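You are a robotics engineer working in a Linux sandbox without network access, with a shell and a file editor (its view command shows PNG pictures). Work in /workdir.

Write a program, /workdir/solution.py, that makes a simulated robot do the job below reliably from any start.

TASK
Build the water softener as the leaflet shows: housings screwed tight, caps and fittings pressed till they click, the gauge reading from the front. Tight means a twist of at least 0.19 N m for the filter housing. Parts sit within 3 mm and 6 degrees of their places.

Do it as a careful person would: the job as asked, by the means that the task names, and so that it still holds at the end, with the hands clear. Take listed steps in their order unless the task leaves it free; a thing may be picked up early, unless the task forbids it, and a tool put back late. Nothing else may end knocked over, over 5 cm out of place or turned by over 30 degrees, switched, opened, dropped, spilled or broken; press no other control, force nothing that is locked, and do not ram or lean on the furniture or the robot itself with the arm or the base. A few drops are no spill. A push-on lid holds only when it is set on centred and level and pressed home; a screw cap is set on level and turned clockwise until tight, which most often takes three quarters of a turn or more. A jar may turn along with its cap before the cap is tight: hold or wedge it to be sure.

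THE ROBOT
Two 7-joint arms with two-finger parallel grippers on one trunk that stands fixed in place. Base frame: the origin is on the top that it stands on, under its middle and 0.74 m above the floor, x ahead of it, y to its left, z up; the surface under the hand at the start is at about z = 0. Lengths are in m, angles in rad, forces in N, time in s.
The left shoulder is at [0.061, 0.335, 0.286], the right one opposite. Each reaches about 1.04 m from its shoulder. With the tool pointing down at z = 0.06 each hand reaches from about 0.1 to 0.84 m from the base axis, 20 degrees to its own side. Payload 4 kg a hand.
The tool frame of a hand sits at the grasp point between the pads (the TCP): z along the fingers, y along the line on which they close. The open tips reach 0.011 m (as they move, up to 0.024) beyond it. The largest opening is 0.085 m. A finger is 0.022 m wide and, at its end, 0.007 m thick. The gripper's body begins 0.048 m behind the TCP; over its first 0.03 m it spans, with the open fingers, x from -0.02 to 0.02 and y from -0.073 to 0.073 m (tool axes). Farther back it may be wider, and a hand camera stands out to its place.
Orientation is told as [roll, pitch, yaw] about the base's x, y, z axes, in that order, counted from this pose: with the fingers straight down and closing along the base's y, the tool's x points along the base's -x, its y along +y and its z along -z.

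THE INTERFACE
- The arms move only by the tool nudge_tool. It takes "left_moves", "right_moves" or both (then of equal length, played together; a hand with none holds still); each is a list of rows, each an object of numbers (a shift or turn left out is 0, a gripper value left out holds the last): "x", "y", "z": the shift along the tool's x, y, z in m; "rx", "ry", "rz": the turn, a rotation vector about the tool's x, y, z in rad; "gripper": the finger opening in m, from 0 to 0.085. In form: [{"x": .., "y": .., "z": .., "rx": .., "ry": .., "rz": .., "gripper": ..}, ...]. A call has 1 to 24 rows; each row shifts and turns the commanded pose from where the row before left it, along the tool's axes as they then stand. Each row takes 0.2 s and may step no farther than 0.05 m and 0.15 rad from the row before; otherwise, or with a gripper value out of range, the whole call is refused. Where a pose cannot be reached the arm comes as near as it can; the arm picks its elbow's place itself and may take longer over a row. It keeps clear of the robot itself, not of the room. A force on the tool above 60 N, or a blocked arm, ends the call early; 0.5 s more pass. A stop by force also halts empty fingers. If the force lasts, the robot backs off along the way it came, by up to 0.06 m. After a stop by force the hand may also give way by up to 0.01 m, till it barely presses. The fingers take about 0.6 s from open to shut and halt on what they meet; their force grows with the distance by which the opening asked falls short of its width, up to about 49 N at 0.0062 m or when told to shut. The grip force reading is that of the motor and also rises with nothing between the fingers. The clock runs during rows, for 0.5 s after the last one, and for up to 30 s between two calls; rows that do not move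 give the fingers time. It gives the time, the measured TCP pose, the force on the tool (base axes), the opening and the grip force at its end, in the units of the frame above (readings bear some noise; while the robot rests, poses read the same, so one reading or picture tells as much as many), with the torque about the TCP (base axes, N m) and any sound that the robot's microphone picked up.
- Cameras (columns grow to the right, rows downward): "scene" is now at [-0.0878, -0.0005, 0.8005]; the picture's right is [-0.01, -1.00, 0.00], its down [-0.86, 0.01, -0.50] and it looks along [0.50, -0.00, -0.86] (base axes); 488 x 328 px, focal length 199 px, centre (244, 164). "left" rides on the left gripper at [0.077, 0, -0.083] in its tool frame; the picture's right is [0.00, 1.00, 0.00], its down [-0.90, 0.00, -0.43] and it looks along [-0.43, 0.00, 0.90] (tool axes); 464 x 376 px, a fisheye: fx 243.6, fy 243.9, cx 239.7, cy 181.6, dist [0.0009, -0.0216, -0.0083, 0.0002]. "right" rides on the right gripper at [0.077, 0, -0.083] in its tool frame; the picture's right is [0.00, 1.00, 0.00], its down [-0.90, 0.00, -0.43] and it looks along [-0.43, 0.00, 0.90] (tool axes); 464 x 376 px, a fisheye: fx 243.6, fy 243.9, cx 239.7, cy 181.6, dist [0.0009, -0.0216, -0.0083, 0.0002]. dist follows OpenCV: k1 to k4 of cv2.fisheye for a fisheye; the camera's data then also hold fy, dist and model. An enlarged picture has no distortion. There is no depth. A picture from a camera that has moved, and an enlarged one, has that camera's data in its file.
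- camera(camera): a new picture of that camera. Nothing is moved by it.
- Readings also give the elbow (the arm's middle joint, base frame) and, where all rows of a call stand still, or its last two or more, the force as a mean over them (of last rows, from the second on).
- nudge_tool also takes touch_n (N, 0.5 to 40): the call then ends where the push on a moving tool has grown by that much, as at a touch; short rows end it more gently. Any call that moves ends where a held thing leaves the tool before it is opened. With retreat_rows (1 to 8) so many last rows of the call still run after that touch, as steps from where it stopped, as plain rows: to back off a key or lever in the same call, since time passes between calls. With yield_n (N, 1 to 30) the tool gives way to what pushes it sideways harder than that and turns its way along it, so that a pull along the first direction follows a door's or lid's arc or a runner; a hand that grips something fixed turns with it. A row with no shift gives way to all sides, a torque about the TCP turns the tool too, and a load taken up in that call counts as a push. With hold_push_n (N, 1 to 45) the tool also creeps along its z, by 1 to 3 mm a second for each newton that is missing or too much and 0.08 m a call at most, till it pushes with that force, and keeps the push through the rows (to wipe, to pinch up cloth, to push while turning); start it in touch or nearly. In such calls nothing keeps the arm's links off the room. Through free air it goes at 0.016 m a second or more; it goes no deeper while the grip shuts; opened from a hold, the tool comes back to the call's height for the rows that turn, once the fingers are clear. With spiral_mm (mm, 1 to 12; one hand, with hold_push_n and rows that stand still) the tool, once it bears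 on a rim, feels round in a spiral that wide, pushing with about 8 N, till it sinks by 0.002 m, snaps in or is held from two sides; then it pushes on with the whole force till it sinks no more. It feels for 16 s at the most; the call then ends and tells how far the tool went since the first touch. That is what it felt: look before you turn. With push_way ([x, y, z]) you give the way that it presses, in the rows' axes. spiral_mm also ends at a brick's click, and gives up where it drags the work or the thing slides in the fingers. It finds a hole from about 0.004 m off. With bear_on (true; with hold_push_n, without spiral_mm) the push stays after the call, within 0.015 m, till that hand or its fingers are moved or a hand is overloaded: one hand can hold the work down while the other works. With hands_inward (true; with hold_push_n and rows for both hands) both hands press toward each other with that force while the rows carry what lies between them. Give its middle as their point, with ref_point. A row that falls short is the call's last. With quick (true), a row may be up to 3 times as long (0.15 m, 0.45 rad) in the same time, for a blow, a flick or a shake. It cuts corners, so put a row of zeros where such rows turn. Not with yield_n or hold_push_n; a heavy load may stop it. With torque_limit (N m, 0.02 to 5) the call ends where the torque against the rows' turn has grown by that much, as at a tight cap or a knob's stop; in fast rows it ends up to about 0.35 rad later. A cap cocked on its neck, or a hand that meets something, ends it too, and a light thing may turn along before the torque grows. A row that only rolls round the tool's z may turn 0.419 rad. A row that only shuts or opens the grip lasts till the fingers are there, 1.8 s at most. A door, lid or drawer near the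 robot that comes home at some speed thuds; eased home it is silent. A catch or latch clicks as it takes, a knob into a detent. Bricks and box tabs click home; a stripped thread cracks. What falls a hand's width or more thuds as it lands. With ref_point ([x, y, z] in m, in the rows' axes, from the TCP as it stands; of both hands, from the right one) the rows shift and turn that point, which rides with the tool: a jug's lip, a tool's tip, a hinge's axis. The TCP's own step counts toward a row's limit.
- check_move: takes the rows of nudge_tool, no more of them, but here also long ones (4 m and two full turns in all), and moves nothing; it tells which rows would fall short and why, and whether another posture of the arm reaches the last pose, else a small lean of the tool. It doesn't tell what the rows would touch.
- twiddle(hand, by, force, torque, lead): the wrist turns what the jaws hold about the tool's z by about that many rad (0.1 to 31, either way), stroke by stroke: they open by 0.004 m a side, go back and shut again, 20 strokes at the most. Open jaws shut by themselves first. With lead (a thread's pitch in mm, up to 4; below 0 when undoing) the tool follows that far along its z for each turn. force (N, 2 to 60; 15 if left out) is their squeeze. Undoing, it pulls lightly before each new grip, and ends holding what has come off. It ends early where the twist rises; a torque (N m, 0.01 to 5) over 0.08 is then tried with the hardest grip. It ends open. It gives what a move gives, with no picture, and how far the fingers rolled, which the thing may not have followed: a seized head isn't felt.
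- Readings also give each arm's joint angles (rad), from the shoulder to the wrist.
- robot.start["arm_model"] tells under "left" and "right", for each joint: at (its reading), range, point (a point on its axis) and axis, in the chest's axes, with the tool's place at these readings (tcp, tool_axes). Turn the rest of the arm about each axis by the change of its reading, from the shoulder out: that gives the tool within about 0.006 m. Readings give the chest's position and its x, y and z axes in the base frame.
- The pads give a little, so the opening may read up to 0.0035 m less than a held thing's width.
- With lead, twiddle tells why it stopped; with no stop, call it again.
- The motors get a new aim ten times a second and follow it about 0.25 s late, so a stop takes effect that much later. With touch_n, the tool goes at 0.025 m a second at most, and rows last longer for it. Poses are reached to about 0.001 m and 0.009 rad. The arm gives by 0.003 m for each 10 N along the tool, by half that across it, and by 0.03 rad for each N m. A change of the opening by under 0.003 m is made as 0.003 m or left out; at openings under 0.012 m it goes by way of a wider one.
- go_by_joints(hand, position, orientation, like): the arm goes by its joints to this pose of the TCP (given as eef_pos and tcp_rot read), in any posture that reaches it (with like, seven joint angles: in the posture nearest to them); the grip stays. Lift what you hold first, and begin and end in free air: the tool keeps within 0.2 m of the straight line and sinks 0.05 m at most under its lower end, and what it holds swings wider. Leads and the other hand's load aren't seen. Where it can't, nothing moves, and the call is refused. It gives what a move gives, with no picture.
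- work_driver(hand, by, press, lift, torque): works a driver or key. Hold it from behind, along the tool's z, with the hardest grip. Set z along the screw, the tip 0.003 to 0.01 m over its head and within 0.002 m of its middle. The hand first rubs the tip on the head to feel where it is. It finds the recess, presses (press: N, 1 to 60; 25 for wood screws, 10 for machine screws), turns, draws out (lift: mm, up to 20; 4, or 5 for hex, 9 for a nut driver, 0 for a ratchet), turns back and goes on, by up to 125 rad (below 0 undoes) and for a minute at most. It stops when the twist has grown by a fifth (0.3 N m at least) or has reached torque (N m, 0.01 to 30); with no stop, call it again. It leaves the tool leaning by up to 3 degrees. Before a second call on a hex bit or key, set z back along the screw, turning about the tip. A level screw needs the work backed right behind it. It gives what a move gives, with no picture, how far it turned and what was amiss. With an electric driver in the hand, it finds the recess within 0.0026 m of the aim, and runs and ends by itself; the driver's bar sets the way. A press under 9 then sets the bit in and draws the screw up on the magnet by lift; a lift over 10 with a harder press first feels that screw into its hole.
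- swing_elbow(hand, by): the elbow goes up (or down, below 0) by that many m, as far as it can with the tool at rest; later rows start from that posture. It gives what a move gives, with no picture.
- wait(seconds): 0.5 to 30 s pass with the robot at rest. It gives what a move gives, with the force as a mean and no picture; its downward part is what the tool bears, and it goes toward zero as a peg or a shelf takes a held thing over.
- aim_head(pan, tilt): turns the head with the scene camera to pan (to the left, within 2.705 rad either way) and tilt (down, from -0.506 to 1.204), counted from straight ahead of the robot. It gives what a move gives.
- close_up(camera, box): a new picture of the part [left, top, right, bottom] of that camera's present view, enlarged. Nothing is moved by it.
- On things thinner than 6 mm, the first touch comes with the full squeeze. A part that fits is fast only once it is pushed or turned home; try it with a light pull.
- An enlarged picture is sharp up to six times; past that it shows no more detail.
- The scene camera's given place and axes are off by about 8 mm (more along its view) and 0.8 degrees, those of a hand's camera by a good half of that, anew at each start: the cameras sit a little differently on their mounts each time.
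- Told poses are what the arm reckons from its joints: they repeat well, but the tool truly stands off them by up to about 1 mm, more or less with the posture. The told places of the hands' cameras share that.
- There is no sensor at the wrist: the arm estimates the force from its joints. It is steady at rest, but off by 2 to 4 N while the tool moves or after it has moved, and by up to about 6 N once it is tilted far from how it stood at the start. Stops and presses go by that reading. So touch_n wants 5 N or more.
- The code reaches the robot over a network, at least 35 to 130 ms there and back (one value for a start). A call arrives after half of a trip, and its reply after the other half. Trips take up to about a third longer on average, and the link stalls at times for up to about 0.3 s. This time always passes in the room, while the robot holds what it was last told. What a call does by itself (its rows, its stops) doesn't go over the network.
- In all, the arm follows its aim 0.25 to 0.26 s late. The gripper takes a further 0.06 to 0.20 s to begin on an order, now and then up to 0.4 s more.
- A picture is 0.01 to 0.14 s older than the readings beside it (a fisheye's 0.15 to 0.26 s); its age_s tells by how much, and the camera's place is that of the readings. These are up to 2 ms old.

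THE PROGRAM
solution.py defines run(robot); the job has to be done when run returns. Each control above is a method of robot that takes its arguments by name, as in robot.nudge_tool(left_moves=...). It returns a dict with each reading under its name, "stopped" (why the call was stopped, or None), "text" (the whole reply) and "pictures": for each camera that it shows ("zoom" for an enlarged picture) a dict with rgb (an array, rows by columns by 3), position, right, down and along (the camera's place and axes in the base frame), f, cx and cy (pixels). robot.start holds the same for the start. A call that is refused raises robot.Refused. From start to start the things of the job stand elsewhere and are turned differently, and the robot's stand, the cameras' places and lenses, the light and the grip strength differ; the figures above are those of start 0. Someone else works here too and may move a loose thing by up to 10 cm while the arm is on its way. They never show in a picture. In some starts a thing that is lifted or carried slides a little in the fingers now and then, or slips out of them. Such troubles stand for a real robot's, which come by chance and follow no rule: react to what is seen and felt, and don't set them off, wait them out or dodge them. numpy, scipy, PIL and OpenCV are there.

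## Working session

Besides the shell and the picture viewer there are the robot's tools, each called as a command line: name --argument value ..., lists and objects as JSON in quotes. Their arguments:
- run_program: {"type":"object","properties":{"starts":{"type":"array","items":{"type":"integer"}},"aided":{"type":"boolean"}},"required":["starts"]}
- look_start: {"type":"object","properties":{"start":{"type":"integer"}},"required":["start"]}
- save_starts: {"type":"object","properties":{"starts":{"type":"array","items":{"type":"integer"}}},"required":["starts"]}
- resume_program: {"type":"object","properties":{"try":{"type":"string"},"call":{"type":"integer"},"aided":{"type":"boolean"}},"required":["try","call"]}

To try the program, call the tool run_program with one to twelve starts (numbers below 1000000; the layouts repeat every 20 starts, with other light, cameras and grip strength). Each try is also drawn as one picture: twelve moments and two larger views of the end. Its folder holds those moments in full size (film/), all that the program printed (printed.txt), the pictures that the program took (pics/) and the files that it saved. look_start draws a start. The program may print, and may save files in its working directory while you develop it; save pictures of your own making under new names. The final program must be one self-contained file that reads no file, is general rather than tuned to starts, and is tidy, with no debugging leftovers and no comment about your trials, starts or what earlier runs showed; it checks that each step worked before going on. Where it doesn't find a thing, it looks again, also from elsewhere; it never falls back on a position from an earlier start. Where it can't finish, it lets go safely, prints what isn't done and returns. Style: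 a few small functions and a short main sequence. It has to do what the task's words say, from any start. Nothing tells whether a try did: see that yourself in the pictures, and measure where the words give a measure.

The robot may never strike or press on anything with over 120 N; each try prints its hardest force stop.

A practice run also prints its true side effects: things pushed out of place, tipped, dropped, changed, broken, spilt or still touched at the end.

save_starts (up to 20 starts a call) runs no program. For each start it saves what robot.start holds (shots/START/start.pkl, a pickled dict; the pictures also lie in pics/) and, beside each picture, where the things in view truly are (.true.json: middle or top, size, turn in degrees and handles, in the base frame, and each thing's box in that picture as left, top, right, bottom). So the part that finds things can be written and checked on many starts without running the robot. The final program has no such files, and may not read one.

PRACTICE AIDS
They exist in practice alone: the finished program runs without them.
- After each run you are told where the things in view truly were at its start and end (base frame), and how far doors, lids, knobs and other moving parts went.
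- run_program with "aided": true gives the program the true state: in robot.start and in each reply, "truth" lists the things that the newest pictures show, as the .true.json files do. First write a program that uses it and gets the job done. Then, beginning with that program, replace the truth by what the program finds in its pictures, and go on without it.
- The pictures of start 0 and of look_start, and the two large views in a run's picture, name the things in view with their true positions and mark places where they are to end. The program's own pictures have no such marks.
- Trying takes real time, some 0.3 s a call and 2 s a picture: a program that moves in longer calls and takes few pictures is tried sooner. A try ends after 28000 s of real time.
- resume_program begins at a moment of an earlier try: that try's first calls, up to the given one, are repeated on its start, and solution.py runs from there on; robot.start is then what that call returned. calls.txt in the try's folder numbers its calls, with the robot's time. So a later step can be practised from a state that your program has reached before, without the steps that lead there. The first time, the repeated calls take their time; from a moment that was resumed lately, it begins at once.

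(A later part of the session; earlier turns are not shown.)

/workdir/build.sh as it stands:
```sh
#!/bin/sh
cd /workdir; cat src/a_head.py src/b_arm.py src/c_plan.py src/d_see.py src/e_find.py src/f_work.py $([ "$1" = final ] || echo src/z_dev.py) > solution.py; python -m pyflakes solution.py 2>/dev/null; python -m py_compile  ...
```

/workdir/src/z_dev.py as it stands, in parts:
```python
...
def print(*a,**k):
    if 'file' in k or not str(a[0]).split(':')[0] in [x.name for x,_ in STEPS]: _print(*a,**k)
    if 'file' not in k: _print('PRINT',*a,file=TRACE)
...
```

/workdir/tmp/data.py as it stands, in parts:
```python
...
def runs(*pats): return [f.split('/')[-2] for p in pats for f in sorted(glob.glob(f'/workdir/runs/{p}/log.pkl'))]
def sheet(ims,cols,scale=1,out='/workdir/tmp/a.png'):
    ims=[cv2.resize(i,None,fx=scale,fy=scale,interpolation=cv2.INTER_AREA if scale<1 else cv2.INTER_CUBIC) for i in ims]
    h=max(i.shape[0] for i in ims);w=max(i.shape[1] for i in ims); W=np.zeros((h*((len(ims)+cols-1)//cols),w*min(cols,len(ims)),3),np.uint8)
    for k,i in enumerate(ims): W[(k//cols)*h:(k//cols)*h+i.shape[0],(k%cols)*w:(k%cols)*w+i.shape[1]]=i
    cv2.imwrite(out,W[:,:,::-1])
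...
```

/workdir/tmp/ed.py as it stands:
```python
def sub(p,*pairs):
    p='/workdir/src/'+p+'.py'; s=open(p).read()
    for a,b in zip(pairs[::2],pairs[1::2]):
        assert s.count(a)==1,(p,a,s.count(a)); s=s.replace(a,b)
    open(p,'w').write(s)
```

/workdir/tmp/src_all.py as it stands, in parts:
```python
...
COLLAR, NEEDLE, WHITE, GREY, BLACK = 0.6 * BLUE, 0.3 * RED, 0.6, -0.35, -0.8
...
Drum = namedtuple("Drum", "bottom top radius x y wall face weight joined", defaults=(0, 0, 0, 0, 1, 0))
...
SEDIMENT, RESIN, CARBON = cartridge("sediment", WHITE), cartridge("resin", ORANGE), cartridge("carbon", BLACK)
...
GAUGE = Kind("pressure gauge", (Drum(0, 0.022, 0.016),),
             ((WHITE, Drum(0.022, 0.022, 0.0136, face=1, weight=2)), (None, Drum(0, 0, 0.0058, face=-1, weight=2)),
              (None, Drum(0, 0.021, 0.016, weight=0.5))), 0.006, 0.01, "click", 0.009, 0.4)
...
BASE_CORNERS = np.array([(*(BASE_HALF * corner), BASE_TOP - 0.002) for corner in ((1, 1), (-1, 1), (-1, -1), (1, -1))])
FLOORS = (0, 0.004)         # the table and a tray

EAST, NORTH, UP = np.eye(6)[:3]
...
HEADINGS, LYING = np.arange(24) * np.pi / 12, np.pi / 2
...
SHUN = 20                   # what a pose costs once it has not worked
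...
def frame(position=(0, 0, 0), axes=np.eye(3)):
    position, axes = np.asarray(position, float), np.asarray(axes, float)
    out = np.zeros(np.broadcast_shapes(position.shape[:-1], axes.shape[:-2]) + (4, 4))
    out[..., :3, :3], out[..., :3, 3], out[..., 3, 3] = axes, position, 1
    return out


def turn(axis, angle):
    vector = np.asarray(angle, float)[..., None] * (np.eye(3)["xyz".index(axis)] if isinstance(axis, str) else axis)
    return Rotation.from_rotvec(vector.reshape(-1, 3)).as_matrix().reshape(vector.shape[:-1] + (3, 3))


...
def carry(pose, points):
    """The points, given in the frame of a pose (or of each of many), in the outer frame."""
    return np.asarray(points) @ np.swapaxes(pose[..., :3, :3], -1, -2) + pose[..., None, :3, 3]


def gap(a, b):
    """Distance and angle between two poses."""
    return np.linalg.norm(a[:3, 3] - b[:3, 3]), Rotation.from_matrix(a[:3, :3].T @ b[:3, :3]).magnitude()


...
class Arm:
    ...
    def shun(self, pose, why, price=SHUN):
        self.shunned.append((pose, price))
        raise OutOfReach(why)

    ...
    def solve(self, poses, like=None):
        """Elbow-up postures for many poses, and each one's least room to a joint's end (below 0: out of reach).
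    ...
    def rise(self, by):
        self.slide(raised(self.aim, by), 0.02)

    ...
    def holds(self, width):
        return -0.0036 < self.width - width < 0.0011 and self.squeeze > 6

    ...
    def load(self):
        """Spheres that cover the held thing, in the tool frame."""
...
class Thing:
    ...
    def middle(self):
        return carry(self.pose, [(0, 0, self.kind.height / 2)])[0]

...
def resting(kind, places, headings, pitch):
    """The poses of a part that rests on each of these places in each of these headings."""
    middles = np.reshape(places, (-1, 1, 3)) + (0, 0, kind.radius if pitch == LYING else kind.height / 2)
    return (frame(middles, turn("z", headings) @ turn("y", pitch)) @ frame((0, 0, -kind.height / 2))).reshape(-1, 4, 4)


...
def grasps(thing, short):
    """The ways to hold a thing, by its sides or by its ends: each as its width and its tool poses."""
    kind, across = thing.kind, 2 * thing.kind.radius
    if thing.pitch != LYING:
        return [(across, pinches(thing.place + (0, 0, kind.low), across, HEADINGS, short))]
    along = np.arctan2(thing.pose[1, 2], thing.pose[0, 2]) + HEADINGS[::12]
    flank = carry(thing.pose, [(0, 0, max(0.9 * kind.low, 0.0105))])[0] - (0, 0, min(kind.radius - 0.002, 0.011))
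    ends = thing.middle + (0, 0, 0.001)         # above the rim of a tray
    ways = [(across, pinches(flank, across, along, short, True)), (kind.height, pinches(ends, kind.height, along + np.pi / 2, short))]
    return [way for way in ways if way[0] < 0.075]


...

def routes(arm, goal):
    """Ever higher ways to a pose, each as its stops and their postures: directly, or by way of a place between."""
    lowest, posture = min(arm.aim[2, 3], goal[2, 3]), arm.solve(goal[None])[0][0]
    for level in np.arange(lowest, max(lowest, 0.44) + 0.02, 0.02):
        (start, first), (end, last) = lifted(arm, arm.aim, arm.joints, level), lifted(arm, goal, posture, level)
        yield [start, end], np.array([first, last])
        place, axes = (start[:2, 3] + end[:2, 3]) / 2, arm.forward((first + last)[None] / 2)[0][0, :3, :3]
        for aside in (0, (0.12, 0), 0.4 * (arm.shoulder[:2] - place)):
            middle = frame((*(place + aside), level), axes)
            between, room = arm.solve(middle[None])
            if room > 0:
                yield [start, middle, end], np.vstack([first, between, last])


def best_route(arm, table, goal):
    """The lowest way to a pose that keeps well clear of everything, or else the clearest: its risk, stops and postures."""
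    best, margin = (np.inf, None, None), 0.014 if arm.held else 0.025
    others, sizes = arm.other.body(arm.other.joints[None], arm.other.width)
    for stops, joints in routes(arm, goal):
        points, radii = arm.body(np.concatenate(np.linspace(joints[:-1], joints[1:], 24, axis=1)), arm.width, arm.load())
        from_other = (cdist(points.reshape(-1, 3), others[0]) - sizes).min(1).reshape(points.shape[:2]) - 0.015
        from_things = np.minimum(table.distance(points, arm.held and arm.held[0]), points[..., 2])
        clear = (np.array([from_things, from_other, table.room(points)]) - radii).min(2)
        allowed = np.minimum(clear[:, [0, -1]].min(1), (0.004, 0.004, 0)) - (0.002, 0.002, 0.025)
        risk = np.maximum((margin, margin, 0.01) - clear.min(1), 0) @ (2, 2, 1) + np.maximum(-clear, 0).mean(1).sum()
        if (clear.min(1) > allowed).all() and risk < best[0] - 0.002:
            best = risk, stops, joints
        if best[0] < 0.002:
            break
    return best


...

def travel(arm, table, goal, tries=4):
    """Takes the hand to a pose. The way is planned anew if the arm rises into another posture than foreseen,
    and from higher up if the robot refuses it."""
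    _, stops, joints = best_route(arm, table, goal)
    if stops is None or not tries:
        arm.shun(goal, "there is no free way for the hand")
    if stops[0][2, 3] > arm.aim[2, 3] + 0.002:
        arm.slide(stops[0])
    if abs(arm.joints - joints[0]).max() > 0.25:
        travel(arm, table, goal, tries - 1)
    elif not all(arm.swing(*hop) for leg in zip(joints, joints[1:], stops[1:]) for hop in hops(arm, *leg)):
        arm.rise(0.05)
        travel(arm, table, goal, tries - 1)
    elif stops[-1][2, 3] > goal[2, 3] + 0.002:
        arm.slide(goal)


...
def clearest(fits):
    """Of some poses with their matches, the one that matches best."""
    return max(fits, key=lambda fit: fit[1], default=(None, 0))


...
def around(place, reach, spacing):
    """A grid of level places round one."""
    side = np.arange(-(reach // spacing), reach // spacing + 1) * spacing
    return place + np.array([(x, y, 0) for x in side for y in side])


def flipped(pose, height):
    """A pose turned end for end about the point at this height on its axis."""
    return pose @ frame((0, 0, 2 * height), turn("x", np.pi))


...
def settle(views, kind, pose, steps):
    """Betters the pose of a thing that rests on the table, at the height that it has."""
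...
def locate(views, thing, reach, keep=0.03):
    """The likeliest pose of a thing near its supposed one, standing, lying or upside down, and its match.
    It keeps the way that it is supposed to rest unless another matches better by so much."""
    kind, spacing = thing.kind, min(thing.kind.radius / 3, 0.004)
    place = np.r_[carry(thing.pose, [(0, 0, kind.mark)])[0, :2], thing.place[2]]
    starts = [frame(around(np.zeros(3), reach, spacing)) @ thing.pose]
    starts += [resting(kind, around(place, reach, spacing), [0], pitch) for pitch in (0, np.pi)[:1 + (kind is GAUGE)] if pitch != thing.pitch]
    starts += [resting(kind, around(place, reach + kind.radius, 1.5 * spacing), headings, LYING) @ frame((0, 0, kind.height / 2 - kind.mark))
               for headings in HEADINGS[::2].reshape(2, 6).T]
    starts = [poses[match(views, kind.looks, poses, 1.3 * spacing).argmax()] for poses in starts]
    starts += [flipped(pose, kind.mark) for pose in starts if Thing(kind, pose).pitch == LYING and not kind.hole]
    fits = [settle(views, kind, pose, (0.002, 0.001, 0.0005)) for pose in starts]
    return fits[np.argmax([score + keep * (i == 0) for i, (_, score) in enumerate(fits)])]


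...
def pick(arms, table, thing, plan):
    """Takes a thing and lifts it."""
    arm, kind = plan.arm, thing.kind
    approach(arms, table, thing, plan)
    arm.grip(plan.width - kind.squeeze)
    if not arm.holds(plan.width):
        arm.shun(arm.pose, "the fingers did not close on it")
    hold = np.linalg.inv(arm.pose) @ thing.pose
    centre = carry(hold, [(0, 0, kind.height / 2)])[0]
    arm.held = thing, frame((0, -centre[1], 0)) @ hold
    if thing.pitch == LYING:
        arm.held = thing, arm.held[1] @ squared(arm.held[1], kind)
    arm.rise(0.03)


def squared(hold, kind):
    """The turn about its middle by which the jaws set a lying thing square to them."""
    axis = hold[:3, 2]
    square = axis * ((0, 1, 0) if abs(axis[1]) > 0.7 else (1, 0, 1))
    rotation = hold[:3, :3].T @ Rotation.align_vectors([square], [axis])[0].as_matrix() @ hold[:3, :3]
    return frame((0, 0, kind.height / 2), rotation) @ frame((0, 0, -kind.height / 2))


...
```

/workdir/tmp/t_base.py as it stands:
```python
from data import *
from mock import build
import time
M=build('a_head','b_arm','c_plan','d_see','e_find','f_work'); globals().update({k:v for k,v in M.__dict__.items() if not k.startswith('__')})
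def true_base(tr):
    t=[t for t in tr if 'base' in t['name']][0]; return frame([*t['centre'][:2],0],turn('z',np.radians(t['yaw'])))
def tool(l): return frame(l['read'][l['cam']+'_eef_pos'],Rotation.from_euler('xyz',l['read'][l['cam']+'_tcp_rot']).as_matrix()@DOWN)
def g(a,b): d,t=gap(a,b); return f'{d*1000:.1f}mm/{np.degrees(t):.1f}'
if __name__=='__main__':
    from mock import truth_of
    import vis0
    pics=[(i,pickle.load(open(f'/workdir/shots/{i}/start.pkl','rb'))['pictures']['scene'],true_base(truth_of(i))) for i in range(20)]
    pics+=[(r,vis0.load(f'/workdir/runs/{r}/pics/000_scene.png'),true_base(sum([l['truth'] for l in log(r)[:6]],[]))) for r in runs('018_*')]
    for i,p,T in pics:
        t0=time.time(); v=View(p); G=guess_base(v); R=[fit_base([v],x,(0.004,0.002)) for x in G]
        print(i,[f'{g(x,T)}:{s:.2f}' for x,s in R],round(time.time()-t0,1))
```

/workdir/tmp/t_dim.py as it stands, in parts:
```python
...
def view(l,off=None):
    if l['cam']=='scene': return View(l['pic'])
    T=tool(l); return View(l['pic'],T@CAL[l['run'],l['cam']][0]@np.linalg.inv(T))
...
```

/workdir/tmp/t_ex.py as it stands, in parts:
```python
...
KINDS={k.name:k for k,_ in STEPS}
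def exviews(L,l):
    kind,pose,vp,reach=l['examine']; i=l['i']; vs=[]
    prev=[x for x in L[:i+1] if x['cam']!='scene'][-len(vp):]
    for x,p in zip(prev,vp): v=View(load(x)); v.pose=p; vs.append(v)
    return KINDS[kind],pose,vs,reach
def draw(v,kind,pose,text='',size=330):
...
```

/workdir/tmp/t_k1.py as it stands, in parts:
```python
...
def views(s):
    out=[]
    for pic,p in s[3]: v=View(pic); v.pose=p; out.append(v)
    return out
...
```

View /workdir/tmp/a.png

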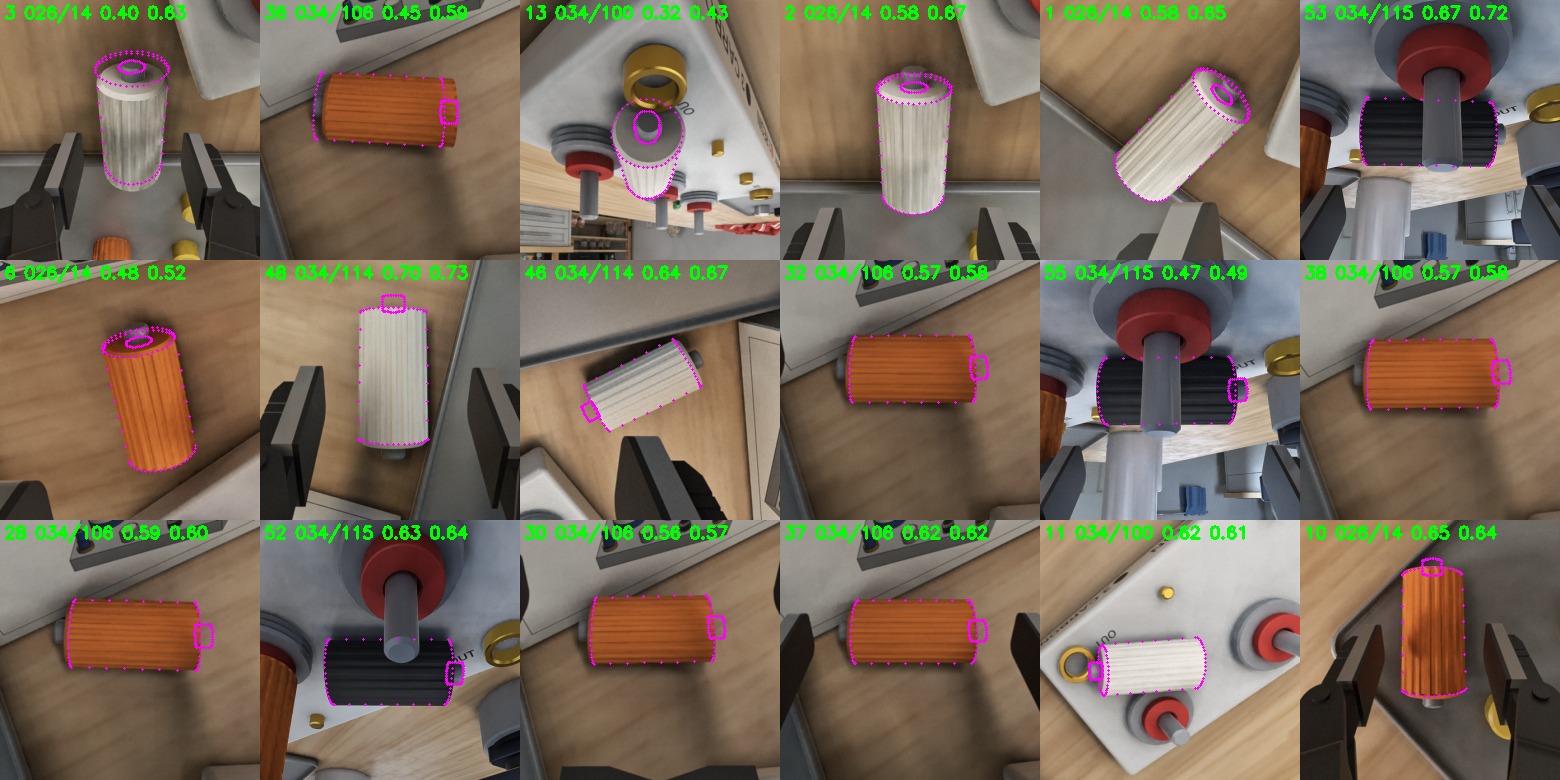

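```bash
cd /workdir/tmp && cat > t_k3.py <<'E'
args=__import__('sys').argv[1:]; __import__('sys').argv[1:]=[]
from t_k1 import *
def both(K,s,T):
    vs=views(s); return [settle(vs,K,p,(0.002,0.001,0.0005)) for p in (T,flipped(T,K.mark))]
if not os.path.exists('kl2.pkl'):
    votes={}; Ts=[]
    for s in S:
        K=KINDS[s[2]]; K=replace(K,looks=K.looks[:2]); t=s[5]
        T=frame(t['centre'],turn('z',np.radians(t['yaw']-90))@turn('y',LYING))@frame((0,0,-K.height/2))
        p,_=clearest(settle(views(s),K,T@frame((0,0,z)),(0.002,0.001,0.0005)) for z in (0,0.007))
        key=(s[0],s[2],round(t['yaw']/15)); votes.setdefault(key,[]).append((np.linalg.inv(T)@p)[2,3]); Ts.append((key,T))
    for k,v in votes.items(): print(k,np.round(np.array(v)*1000))
    Ts=[T if np.median(votes[k])<0.0035 else flipped(T,0.0365) for k,T in Ts]; pickle.dump(Ts,open('kl2.pkl','wb'))
Ts=pickle.load(open('kl2.pkl','rb'))
def variant(k,name):
    a,b,top,spig,foot,hole=k.looks
    if name=='old': return k.looks
    if name=='none': return (a,b,(None,top[1]),spig,foot,hole)
    if name=='heavy': return (a,b,(None,top[1]),(None,spig[1]._replace(weight=3,joined=-1)),foot,hole)
    if name=='join': return (a,b,(None,top[1]),(None,spig[1]._replace(weight=3,joined=-1,bottom=0.066)),foot,(None,hole[1]._replace(weight=2)))
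for name in args:
    res=[]
    for s,T in zip(S,Ts):
        K=KINDS[s[2]]; K=replace(K,looks=variant(K,name)); (_,a),(_,b)=both(K,s,T); res.append((a-b,a,len(s[3])))
    v=np.array(res); print(name,len(v),'wrong',(v[:,0]<0).sum(),'margins',np.sort(v[:,0])[:10],'median',np.median(v[:,0]).round(2),'score',np.percentile(v[:,1],(5,50)),np.argsort(v[:,0])[:6])
E
OMP_NUM_THREADS=1 python t_k3.py old none heavy join;  cat /tmp/bash_jobs.1000/51d3535f884e/stdout
```

```text
Counter({'resin cartridge': 31, 'sediment cartridge': 19, 'carbon cartridge': 8})
('026_start14', 'sediment cartridge', -9) [7. 7. 7. 7.]
('026_start14', 'resin cartridge', -4) [7. 8. 7. 8. 9.]
('026_start14', 'resin cartridge', -6) [6. 7.]
('034_start100', 'sediment cartridge', -12) [-2. -2. -3. -2. -2.]
('034_start100', 'sediment cartridge', -6) [-0. -1. -0. -1. -0. -1.]
('034_start106', 'resin cartridge', -2) [7. 8. 7. 8. 8. 8. 9. 9. 9. 9. 9. 9. 9. 9. 9. 9. 9. 9. 9. 9. 9. 9. 8. 8.]
('034_start114', 'sediment cartridge', -2) [7. 7. 8. 8.]
('034_start115', 'carbon cartridge', -4) [-2. -1. -1. -1. -1. -1. -1. -1.]
old 58 wrong 20 margins [-0.1  -0.05 -0.04 -0.03 -0.02 -0.02 -0.02 -0.02 -0.01 -0.01] median 0.01 score [0.54 0.59] [13 39 30 29  5 25]
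none 58 wrong 19 margins [-0.05 -0.05 -0.04 -0.03 -0.02 -0.02 -0.02 -0.02 -0.01 -0.01] median 0.02 score [0.54 0.59] [39 13 30 29  5 25]
heavy 58 wrong 16 margins [-0.05 -0.05 -0.05 -0.03 -0.03 -0.02 -0.01 -0.01 -0.01 -0.01] median 0.03 score [0.53 0.58] [13 53 39 29 30 25]
join 58 wrong 16 margins [-0.05 -0.03 -0.02 -0.02 -0.01 -0.01 -0.01 -0.01 -0.01 -0.01] median 0.02 score [0.53 0.57] [53 29  5 25 52 10]
Counter({0: 278, None: 125, 90: 18, 180: 4, 25: 3, 19: 2})
b 19 22 0:0.75 0:0.79 0:0.75 0:0.76 0:0.80 0:0.73 - 0:0.78 0:0.75 0:0.74 0:0.77 0:0.73 0:0.80 0:0.77 0:0.73 0:0.70 0:0.77 0:0.72 0:0.77 0:0.74 0:0.74
```

```bash
cd /workdir/tmp && cat > t_k4.py <<'E'
from t_ex import *
def variant(k,name):
    a,b,top,spig,foot,hole=k.looks
    if name=='old': return k.looks
    if name=='join': return (a,b,(None,top[1]),(None,spig[1]._replace(weight=3,joined=-1,bottom=0.066)),foot,(None,hole[1]._replace(weight=2)))
    if name=='none': return (a,b,(None,top[1]),spig,foot,hole)
res={}
for r in runs('032_*','034_*'):
    L=log(r,True)
    for l in L:
        if 'examine' in l and l['examine'][0].endswith('cartridge'):
            K=KINDS[l['examine'][0]]; m=Thing(K,l['examine'][1]).middle
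            tr=[t for t in l['truth'] if t['name']==K.name and np.linalg.norm(t['centre']-m)<0.04]
            if tr and 5<tr[0]['tilt']<175: continue
            k,p,vs,reach=exviews(L,l)
            for name in ('old','none','join'):
                KK=replace(K,looks=variant(K,name))
                if not tr:
                    if K is SEDIMENT: res.setdefault((name,K.name,'neg'),[]).append((locate(vs,Thing(KK,p),reach)[1],0,0))
                    continue
                T=frame(tr[0]['centre'])@frame((0,0,-K.height/2))
                (pa,a),(_,b)=(settle(vs,KK,q,(0.002,0.001,0.0005)) for q in (T,flipped(T,K.height/2)))
                res.setdefault((name,K.name,tr[0]['tilt']>90),[]).append((a,a-b,gap(pa,T)[0]*1000))
for k,v in sorted(res.items(),key=str):
    v=np.array(v); print(k,len(v),'score',np.percentile(v[:,0],(0,5,50,100)),'margin',np.percentile(v[:,1],(0,5,50,100)),'err',np.percentile(v[:,2],(50,90)))
E
OMP_NUM_THREADS=1 python t_k4.py;  cat /tmp/bash_jobs.1000/51d3535f884e/stdout
```

```text
('join', 'carbon cartridge', False) 65 score [0.64 0.67 0.73 0.83] margin [0.06 0.14 0.29 0.41] err [1. 2.]
('join', 'resin cartridge', False) 58 score [0.71 0.73 0.78 0.82] margin [0.08 0.13 0.32 0.43] err [0.71 2.02]
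('join', 'sediment cartridge', 'neg') 17 score [0.21 0.22 0.3  0.41] margin [0. 0. 0. 0.] err [0. 0.]
('join', 'sediment cartridge', False) 67 score [0.54 0.62 0.74 0.82] margin [0.02 0.05 0.26 0.36] err [0.71 1.45]
('join', 'sediment cartridge', True) 9 score [0.33 0.33 0.36 0.43] margin [-0.35 -0.34 -0.31 -0.16] err [4.03 7.21]
('none', 'carbon cartridge', False) 65 score [0.64 0.69 0.75 0.84] margin [0.06 0.13 0.31 0.41] err [0.71 2.  ]
('none', 'resin cartridge', False) 58 score [0.72 0.74 0.78 0.83] margin [0.09 0.11 0.34 0.44] err [0.71 1.86]
('none', 'sediment cartridge', 'neg') 17 score [0.2  0.21 0.32 0.41] margin [0. 0. 0. 0.] err [0. 0.]
('none', 'sediment cartridge', False) 67 score [0.51 0.6  0.73 0.83] margin [0.03 0.04 0.26 0.36] err [0.71 1.5 ]
('none', 'sediment cartridge', True) 9 score [0.33 0.34 0.38 0.44] margin [-0.33 -0.33 -0.3  -0.15] err [4.72 6.62]
('old', 'carbon cartridge', False) 65 score [0.64 0.69 0.75 0.84] margin [0.06 0.13 0.31 0.41] err [0.71 2.  ]
('old', 'resin cartridge', False) 58 score [0.72 0.74 0.78 0.83] margin [0.09 0.11 0.34 0.44] err [0.71 1.86]
('old', 'sediment cartridge', 'neg') 17 score [0.18 0.2  0.32 0.42] margin [0. 0. 0. 0.] err [0. 0.]
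('old', 'sediment cartridge', False) 67 score [0.41 0.57 0.75 0.83] margin [0.03 0.05 0.26 0.39] err [0.71 1.5 ]
('old', 'sediment cartridge', True) 9 score [0.33 0.34 0.36 0.42] margin [-0.34 -0.34 -0.29 -0.18] err [4.03 7.07]
Counter({0: 278, None: 125, 90: 18, 180: 4, 25: 3, 19: 2})
b 19 22 0:0.75 0:0.79 0:0.75 0:0.76 0:0.80 0:0.73 - 0:0.78 0:0.75 0:0.74 0:0.77 0:0.73 0:0.80 0:0.77 0:0.73 0:0.70 0:0.77 0:0.72 0:0.77 0:0.74 0:0.74
```

```bash
kill -- -$(cat /tmp/bash_jobs.1000/51d3535f884e/pid) 2>/dev/null; cd /workdir/tmp && cat > e1.py <<'E'
from ed import sub
sub('a_head','''             (WHITE if colour == WHITE else None, Drum(0.0651, 0.0651, 0.0174, face=1)), (None, Drum(0.0665, 0.0735, 0.0058, face=1, weight=2)),
             (None, Drum(0, 0, 0.0174, face=-1)), (None, Drum(0, 0, 0.0062, face=-1, weight=1.5)))''',
'''             (None, Drum(0.0651, 0.0651, 0.0174, face=1)), (None, Drum(0.066, 0.0735, 0.0058, face=1, weight=3, joined=-1)),
             (None, Drum(0, 0, 0.0174, face=-1)), (None, Drum(0, 0, 0.0062, face=-1, weight=2)))''',
'''             ((WHITE, Drum(0.022, 0.022, 0.0136, face=1, weight=2)), (None, Drum(0, 0, 0.0058, face=-1, weight=2)),
              (None, Drum(0, 0.021, 0.016, weight=0.5))), 0.006, 0.01, "click", 0.009, 0.4)''',
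'''             ((WHITE, Drum(0.022, 0.022, 0.0136, face=1, weight=1.5)), (None, Drum(0.022, 0.022, 0.0136, face=1, weight=2.5)),
              (None, Drum(0, 0, 0.0058, face=-1, weight=3)), (None, Drum(0, 0, 0.016, face=-1, weight=2)),
              (None, Drum(0, 0.0205, 0.016, weight=1.5))), 0.006, 0.01, "click", 0.009, 0.44)''')
sub('d_see','''        return drum.weight * np.repeat((drum.joined < 1, 1, drum.joined > -1, 1), (21, 6, 21, 6))
    slope = (eyes[:, 2:] - drum.top) / np.linalg.norm(eyes, axis=1, keepdims=True)
    return drum.weight * np.clip(''','''        return weight
    slope = (eyes[:, 2:] - drum.top) / np.linalg.norm(eyes, axis=1, keepdims=True)
    return weight * np.clip(''','''    if not drum.face:
''','''    weight = drum.weight * np.repeat((drum.joined < 1, 1, drum.joined > -1, 1), (21, 6, 21, 6))
    if not drum.face:
''')
E
python e1.py; grep -n "showing(" ../src/*.py; sed -i "s/for name in ('old','none','join'):/for name in ('old',):/" t_k4.py; OMP_NUM_THREADS=1 python t_k3.py old & OMP_NUM_THREADS=1 python t_k4.py; wait
```

```text
../src/d_see.py:75:def showing(drum, eyes):
../src/d_see.py:103:            lines, weight = (outline(shape, eyes), showing(shape, eyes)) if isinstance(shape, Drum) else (shape, 1)
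../src/d_see.py:264:        if kind.hole and showing(hole, carry(np.linalg.inv(poses[i]), [view.eye])) > 0.4:
Counter({'resin cartridge': 31, 'sediment cartridge': 19, 'carbon cartridge': 8})
old 58 wrong 2 margins [-0.04 -0.    0.    0.    0.01  0.01  0.01  0.01  0.01  0.01] median 0.04 score [0.54 0.61] [ 5 53 10  9 52  7]
('old', 'carbon cartridge', False) 65 score [0.65 0.69 0.75 0.85] margin [0.07 0.15 0.31 0.43] err [1.   2.04]
('old', 'resin cartridge', False) 58 score [0.71 0.74 0.79 0.84] margin [0.11 0.13 0.33 0.44] err [0.71 1.86]
('old', 'sediment cartridge', 'neg') 17 score [0.2  0.2  0.3  0.42] margin [0. 0. 0. 0.] err [0. 0.]
('old', 'sediment cartridge', False) 67 score [0.51 0.6  0.74 0.83] margin [0.04 0.06 0.26 0.35] err [0.71 1.24]
('old', 'sediment cartridge', True) 9 score [0.31 0.32 0.39 0.43] margin [-0.33 -0.33 -0.29 -0.18] err [4.72 6.62]
```

```bash
cd /workdir/tmp && cat > e1.py <<'E'
from ed import sub
sub('d_see','''[view.eye])) > 0.4:''','''[view.eye])).max() > 0.4:''',
'''    starts += [resting(kind, around(place, reach, spacing), [0], pitch) for pitch in (0, np.pi)[:1 + (kind is GAUGE)] if pitch != thing.pitch]
''','''    pitches = (0, np.pi) if any(drum.face < 0 for _, drum in kind.looks) else (0,)
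    starts += [resting(kind, around(place, reach, spacing), [0], pitch) for pitch in pitches if pitch != thing.pitch]
''')
sub('c_plan','''    ends = thing.middle + (0, 0, 0.001)         # above the rim of a tray
''','''    ends = thing.middle + (0, 0, np.clip(RIM - thing.middle[2], -0.006, 0.001))
''','''def routes(arm, goal):
    """Ever higher ways to a pose, each as its stops and their postures: directly, or by way of a place between."""
    lowest, posture = min(arm.aim[2, 3], goal[2, 3]), arm.solve(goal[None])[0][0]
''','''def routes(arm, goal, lowest):
    """Ever higher ways to a pose, each as its stops and their postures: directly, or by way of a place between."""
    lowest, posture = max(min(arm.aim[2, 3], goal[2, 3]), lowest), arm.solve(goal[None])[0][0]
''','''def best_route(arm, table, goal):''','''def best_route(arm, table, goal, lowest=0):''','''in routes(arm, goal):''','''in routes(arm, goal, lowest):''',
'''def travel(arm, table, goal, tries=4):''','''def travel(arm, table, goal, lowest=0, tries=4):''','''and from higher up if''','''and higher up if''',
'''best_route(arm, table, goal)
    if stops is None''','''best_route(arm, table, goal, lowest)
    if stops is None''',
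'''> 0.25:
        travel(arm, table, goal, tries - 1)''','''> 0.25:
        travel(arm, table, goal, lowest, tries - 1)''',
'''        arm.rise(0.05)
        travel(arm, table, goal, tries - 1)''','''        travel(arm, table, goal, arm.aim[2, 3] + 0.05, tries - 1)''')
sub('a_head','''FLOORS = (0, 0.004)         # the table and a tray
''','''FLOORS, RIM = (0, 0.004), 0.013     # the heights of the table, of a tray's floor and of its rim
''')
sub('f_work','''    hold = np.linalg.inv(arm.pose) @ thing.pose
    centre = carry(hold, [(0, 0, kind.height / 2)])[0]
    arm.held = thing, frame((0, -centre[1], 0)) @ hold
    if thing.pitch == LYING:
        arm.held = thing, arm.held[1] @ squared(arm.held[1], kind)
    arm.rise(0.03)
''','''    grasp, hold = arm.pose, np.linalg.inv(arm.pose) @ thing.pose
    hold = frame((0, -carry(hold, [(0, 0, kind.height / 2)])[0, 1], 0)) @ hold
    arm.held = thing, hold @ squared(hold, kind) if thing.pitch == LYING else hold
    arm.rise(0.03)
    if not arm.holds(plan.width):
        arm.shun(grasp, "it slipped out of the fingers", SHUN / 2)
''')
E
python e1.py; cd ..; ./build.sh; cat tmp/dry.sh; cd tmp;  grep -v picture ../runs/034_start101/trace.txt | sed -n "/^DROP blending/,\$p" | grep -E "examine" | cut -c1-130 | awk '{print $5,$6,$7,$8,$9,$10}' | sort | uniq -c | sort -k1 -n | tail -12;  grep -v picture ../runs/034_start101/trace.txt | sed -n "/^DROP blending/,\$p" | grep -E "examine" | wc -l
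```

```text
#!/bin/sh
cd /workdir/tmp; export OMP_NUM_THREADS=1; rm -f fails/*
python dry.py $1 $2 "range(0,20,2)" > d0.txt 2>&1 & python dry.py $1 $2 "range(1,20,2)" > d1.txt 2>&1; wait
cat d0.txt d1.txt | cut -c1-170
      1 0.45 NONE [0.1385 0.325 0.017 ]
      1 0.48 NONE [ 0.739 -0.0035 0.017
      1 0.48 NONE [0.606 0.093 0.017] tilt
      1 0.50 NONE [0.6715 0.139 0.017 ]
      1 0.51 NONE [0.6715 0.139 0.017 ]
      1 0.52 NONE [0.792 0.067 0.017] tilt
      1 0.58 NONE [ 0.41 -0.294 0.014]
      1 0.90 [ 0.3292 -0.2669 0.015 ]
      1 0.93 [ 0.3294 -0.2671 0.015 ]
      2 0.28 NONE [0.4905 0.1315 0.017 ]
      2 0.40 NONE [ 0.429 -0.0055 0.017
      2 0.46 NONE [ 0.411 -0.296 0.014]
324
```

```bash
cd /workdir/tmp && cat > t_x.py <<'E'
from t_ex import *
L=log('034_start101',True); ims=[]
for l in L:
    if 'examine' in l and 'knob' in l['examine'][0] and l['n']>640 and np.linalg.norm(l['examine'][1][:2,3]-(0.41,-0.295))<0.035 and len(ims)<4:
        kind,pose,vs,reach=exviews(L,l); p,s=locate(vs,Thing(kind,pose),reach); ims.append(draw(vs[-1],kind,p,f"{l['n']} {s:.2f}")); print([t for t in l['truth'] if 'knob' in t['name']])
sheet(ims,4)
E
python t_x.py | cut -c1-200
```

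```text
[]
[{'name': 'blending knob', 'centre': [0.409, -0.295, 0.014], 'size': [0.026, 0.026, 0.02], 'yaw': -85.0, 'tilt': 180, 'foot_top_z': [0.004, 0.024]}]
[{'name': 'blending knob', 'centre': [0.409, -0.295, 0.014], 'size': [0.026, 0.026, 0.02], 'yaw': -85.0, 'tilt': 180, 'foot_top_z': [0.004, 0.024]}]
[{'name': 'blending knob', 'centre': [0.409, -0.295, 0.014], 'size': [0.026, 0.026, 0.02], 'yaw': -85.0, 'tilt': 180, 'foot_top_z': [0.004, 0.024]}]
```

View /workdir/tmp/a.png

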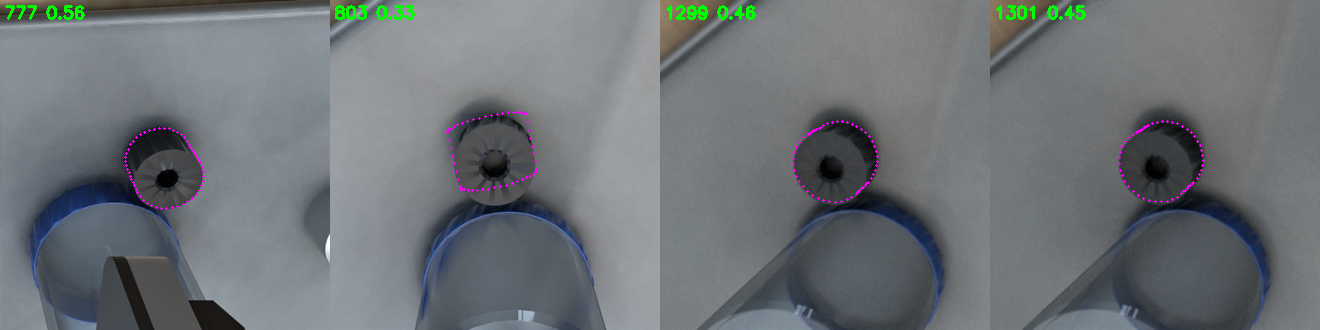

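```bash
cd /workdir/tmp && timeout 560 ./dry.sh 0 1 | tail -24
```

```text
0 t 664 swings 79 cpu 5 leaf 0.018 wall 0.112 arm 0.09 thing 0.013  
2 t 704 swings 81 cpu 5 leaf 0.002 wall 0.119 arm 0.08 thing 0.014  
4 t 665 swings 78 cpu 9 leaf 0.041 wall 0.079 arm 0.09 thing 0.014  
6 t 800 swings 106 cpu 16 leaf 0.021 wall 0.073 arm 0.076 thing 0.014  
8 t 709 swings 90 cpu 11 leaf 0.017 wall 0.083 arm 0.086 thing 0.014  
10 t 682 swings 83 cpu 6 leaf 0.017 wall 0.094 arm 0.061 thing 0.013  
12 t 876 swings 119 cpu 17 leaf 0.013 wall 0.071 arm 0.041 thing 0.011  
14 t 666 swings 77 cpu 5 leaf 0.031 wall 0.109 arm 0.076 thing 0.013  
16 t 680 swings 83 cpu 5 leaf 0.02 wall 0.085 arm 0.071 thing 0.013  
18 t 647 swings 79 cpu 6 leaf 0.049 wall 0.091 arm 0.073 thing 0.013  
1 t 722 swings 93 cpu 10 leaf -0.002 wall 0.091 arm 0.096 thing 0.013  
3 t 725 swings 89 cpu 9 leaf 0.017 wall 0.048 arm 0.169 thing 0.014  
5 t 652 swings 76 cpu 5 leaf 0.035 wall 0.09 arm 0.076 thing 0.013  
7 t 720 swings 86 cpu 11 leaf 0.031 wall 0.052 arm 0.104 thing 0.014  
9 t 707 swings 93 cpu 5 leaf -0.003 wall 0.075 arm 0.068 thing 0.014  
11 t 721 swings 97 cpu 5 leaf 0.035 wall 0.051 arm 0.142 thing 0.014  
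13 t 721 swings 94 cpu 6 leaf 0.034 wall 0.111 arm 0.066 thing 0.014  
15 t 761 swings 91 cpu 15 leaf 0.021 wall 0.062 arm 0.052 thing 0.005  
17 t 683 swings 88 cpu 5 leaf 0.029 wall 0.097 arm 0.093 thing 0.013  
19 t 802 swings 109 cpu 18 leaf 0.016 wall 0.073 arm 0.066 thing 0.003  
```

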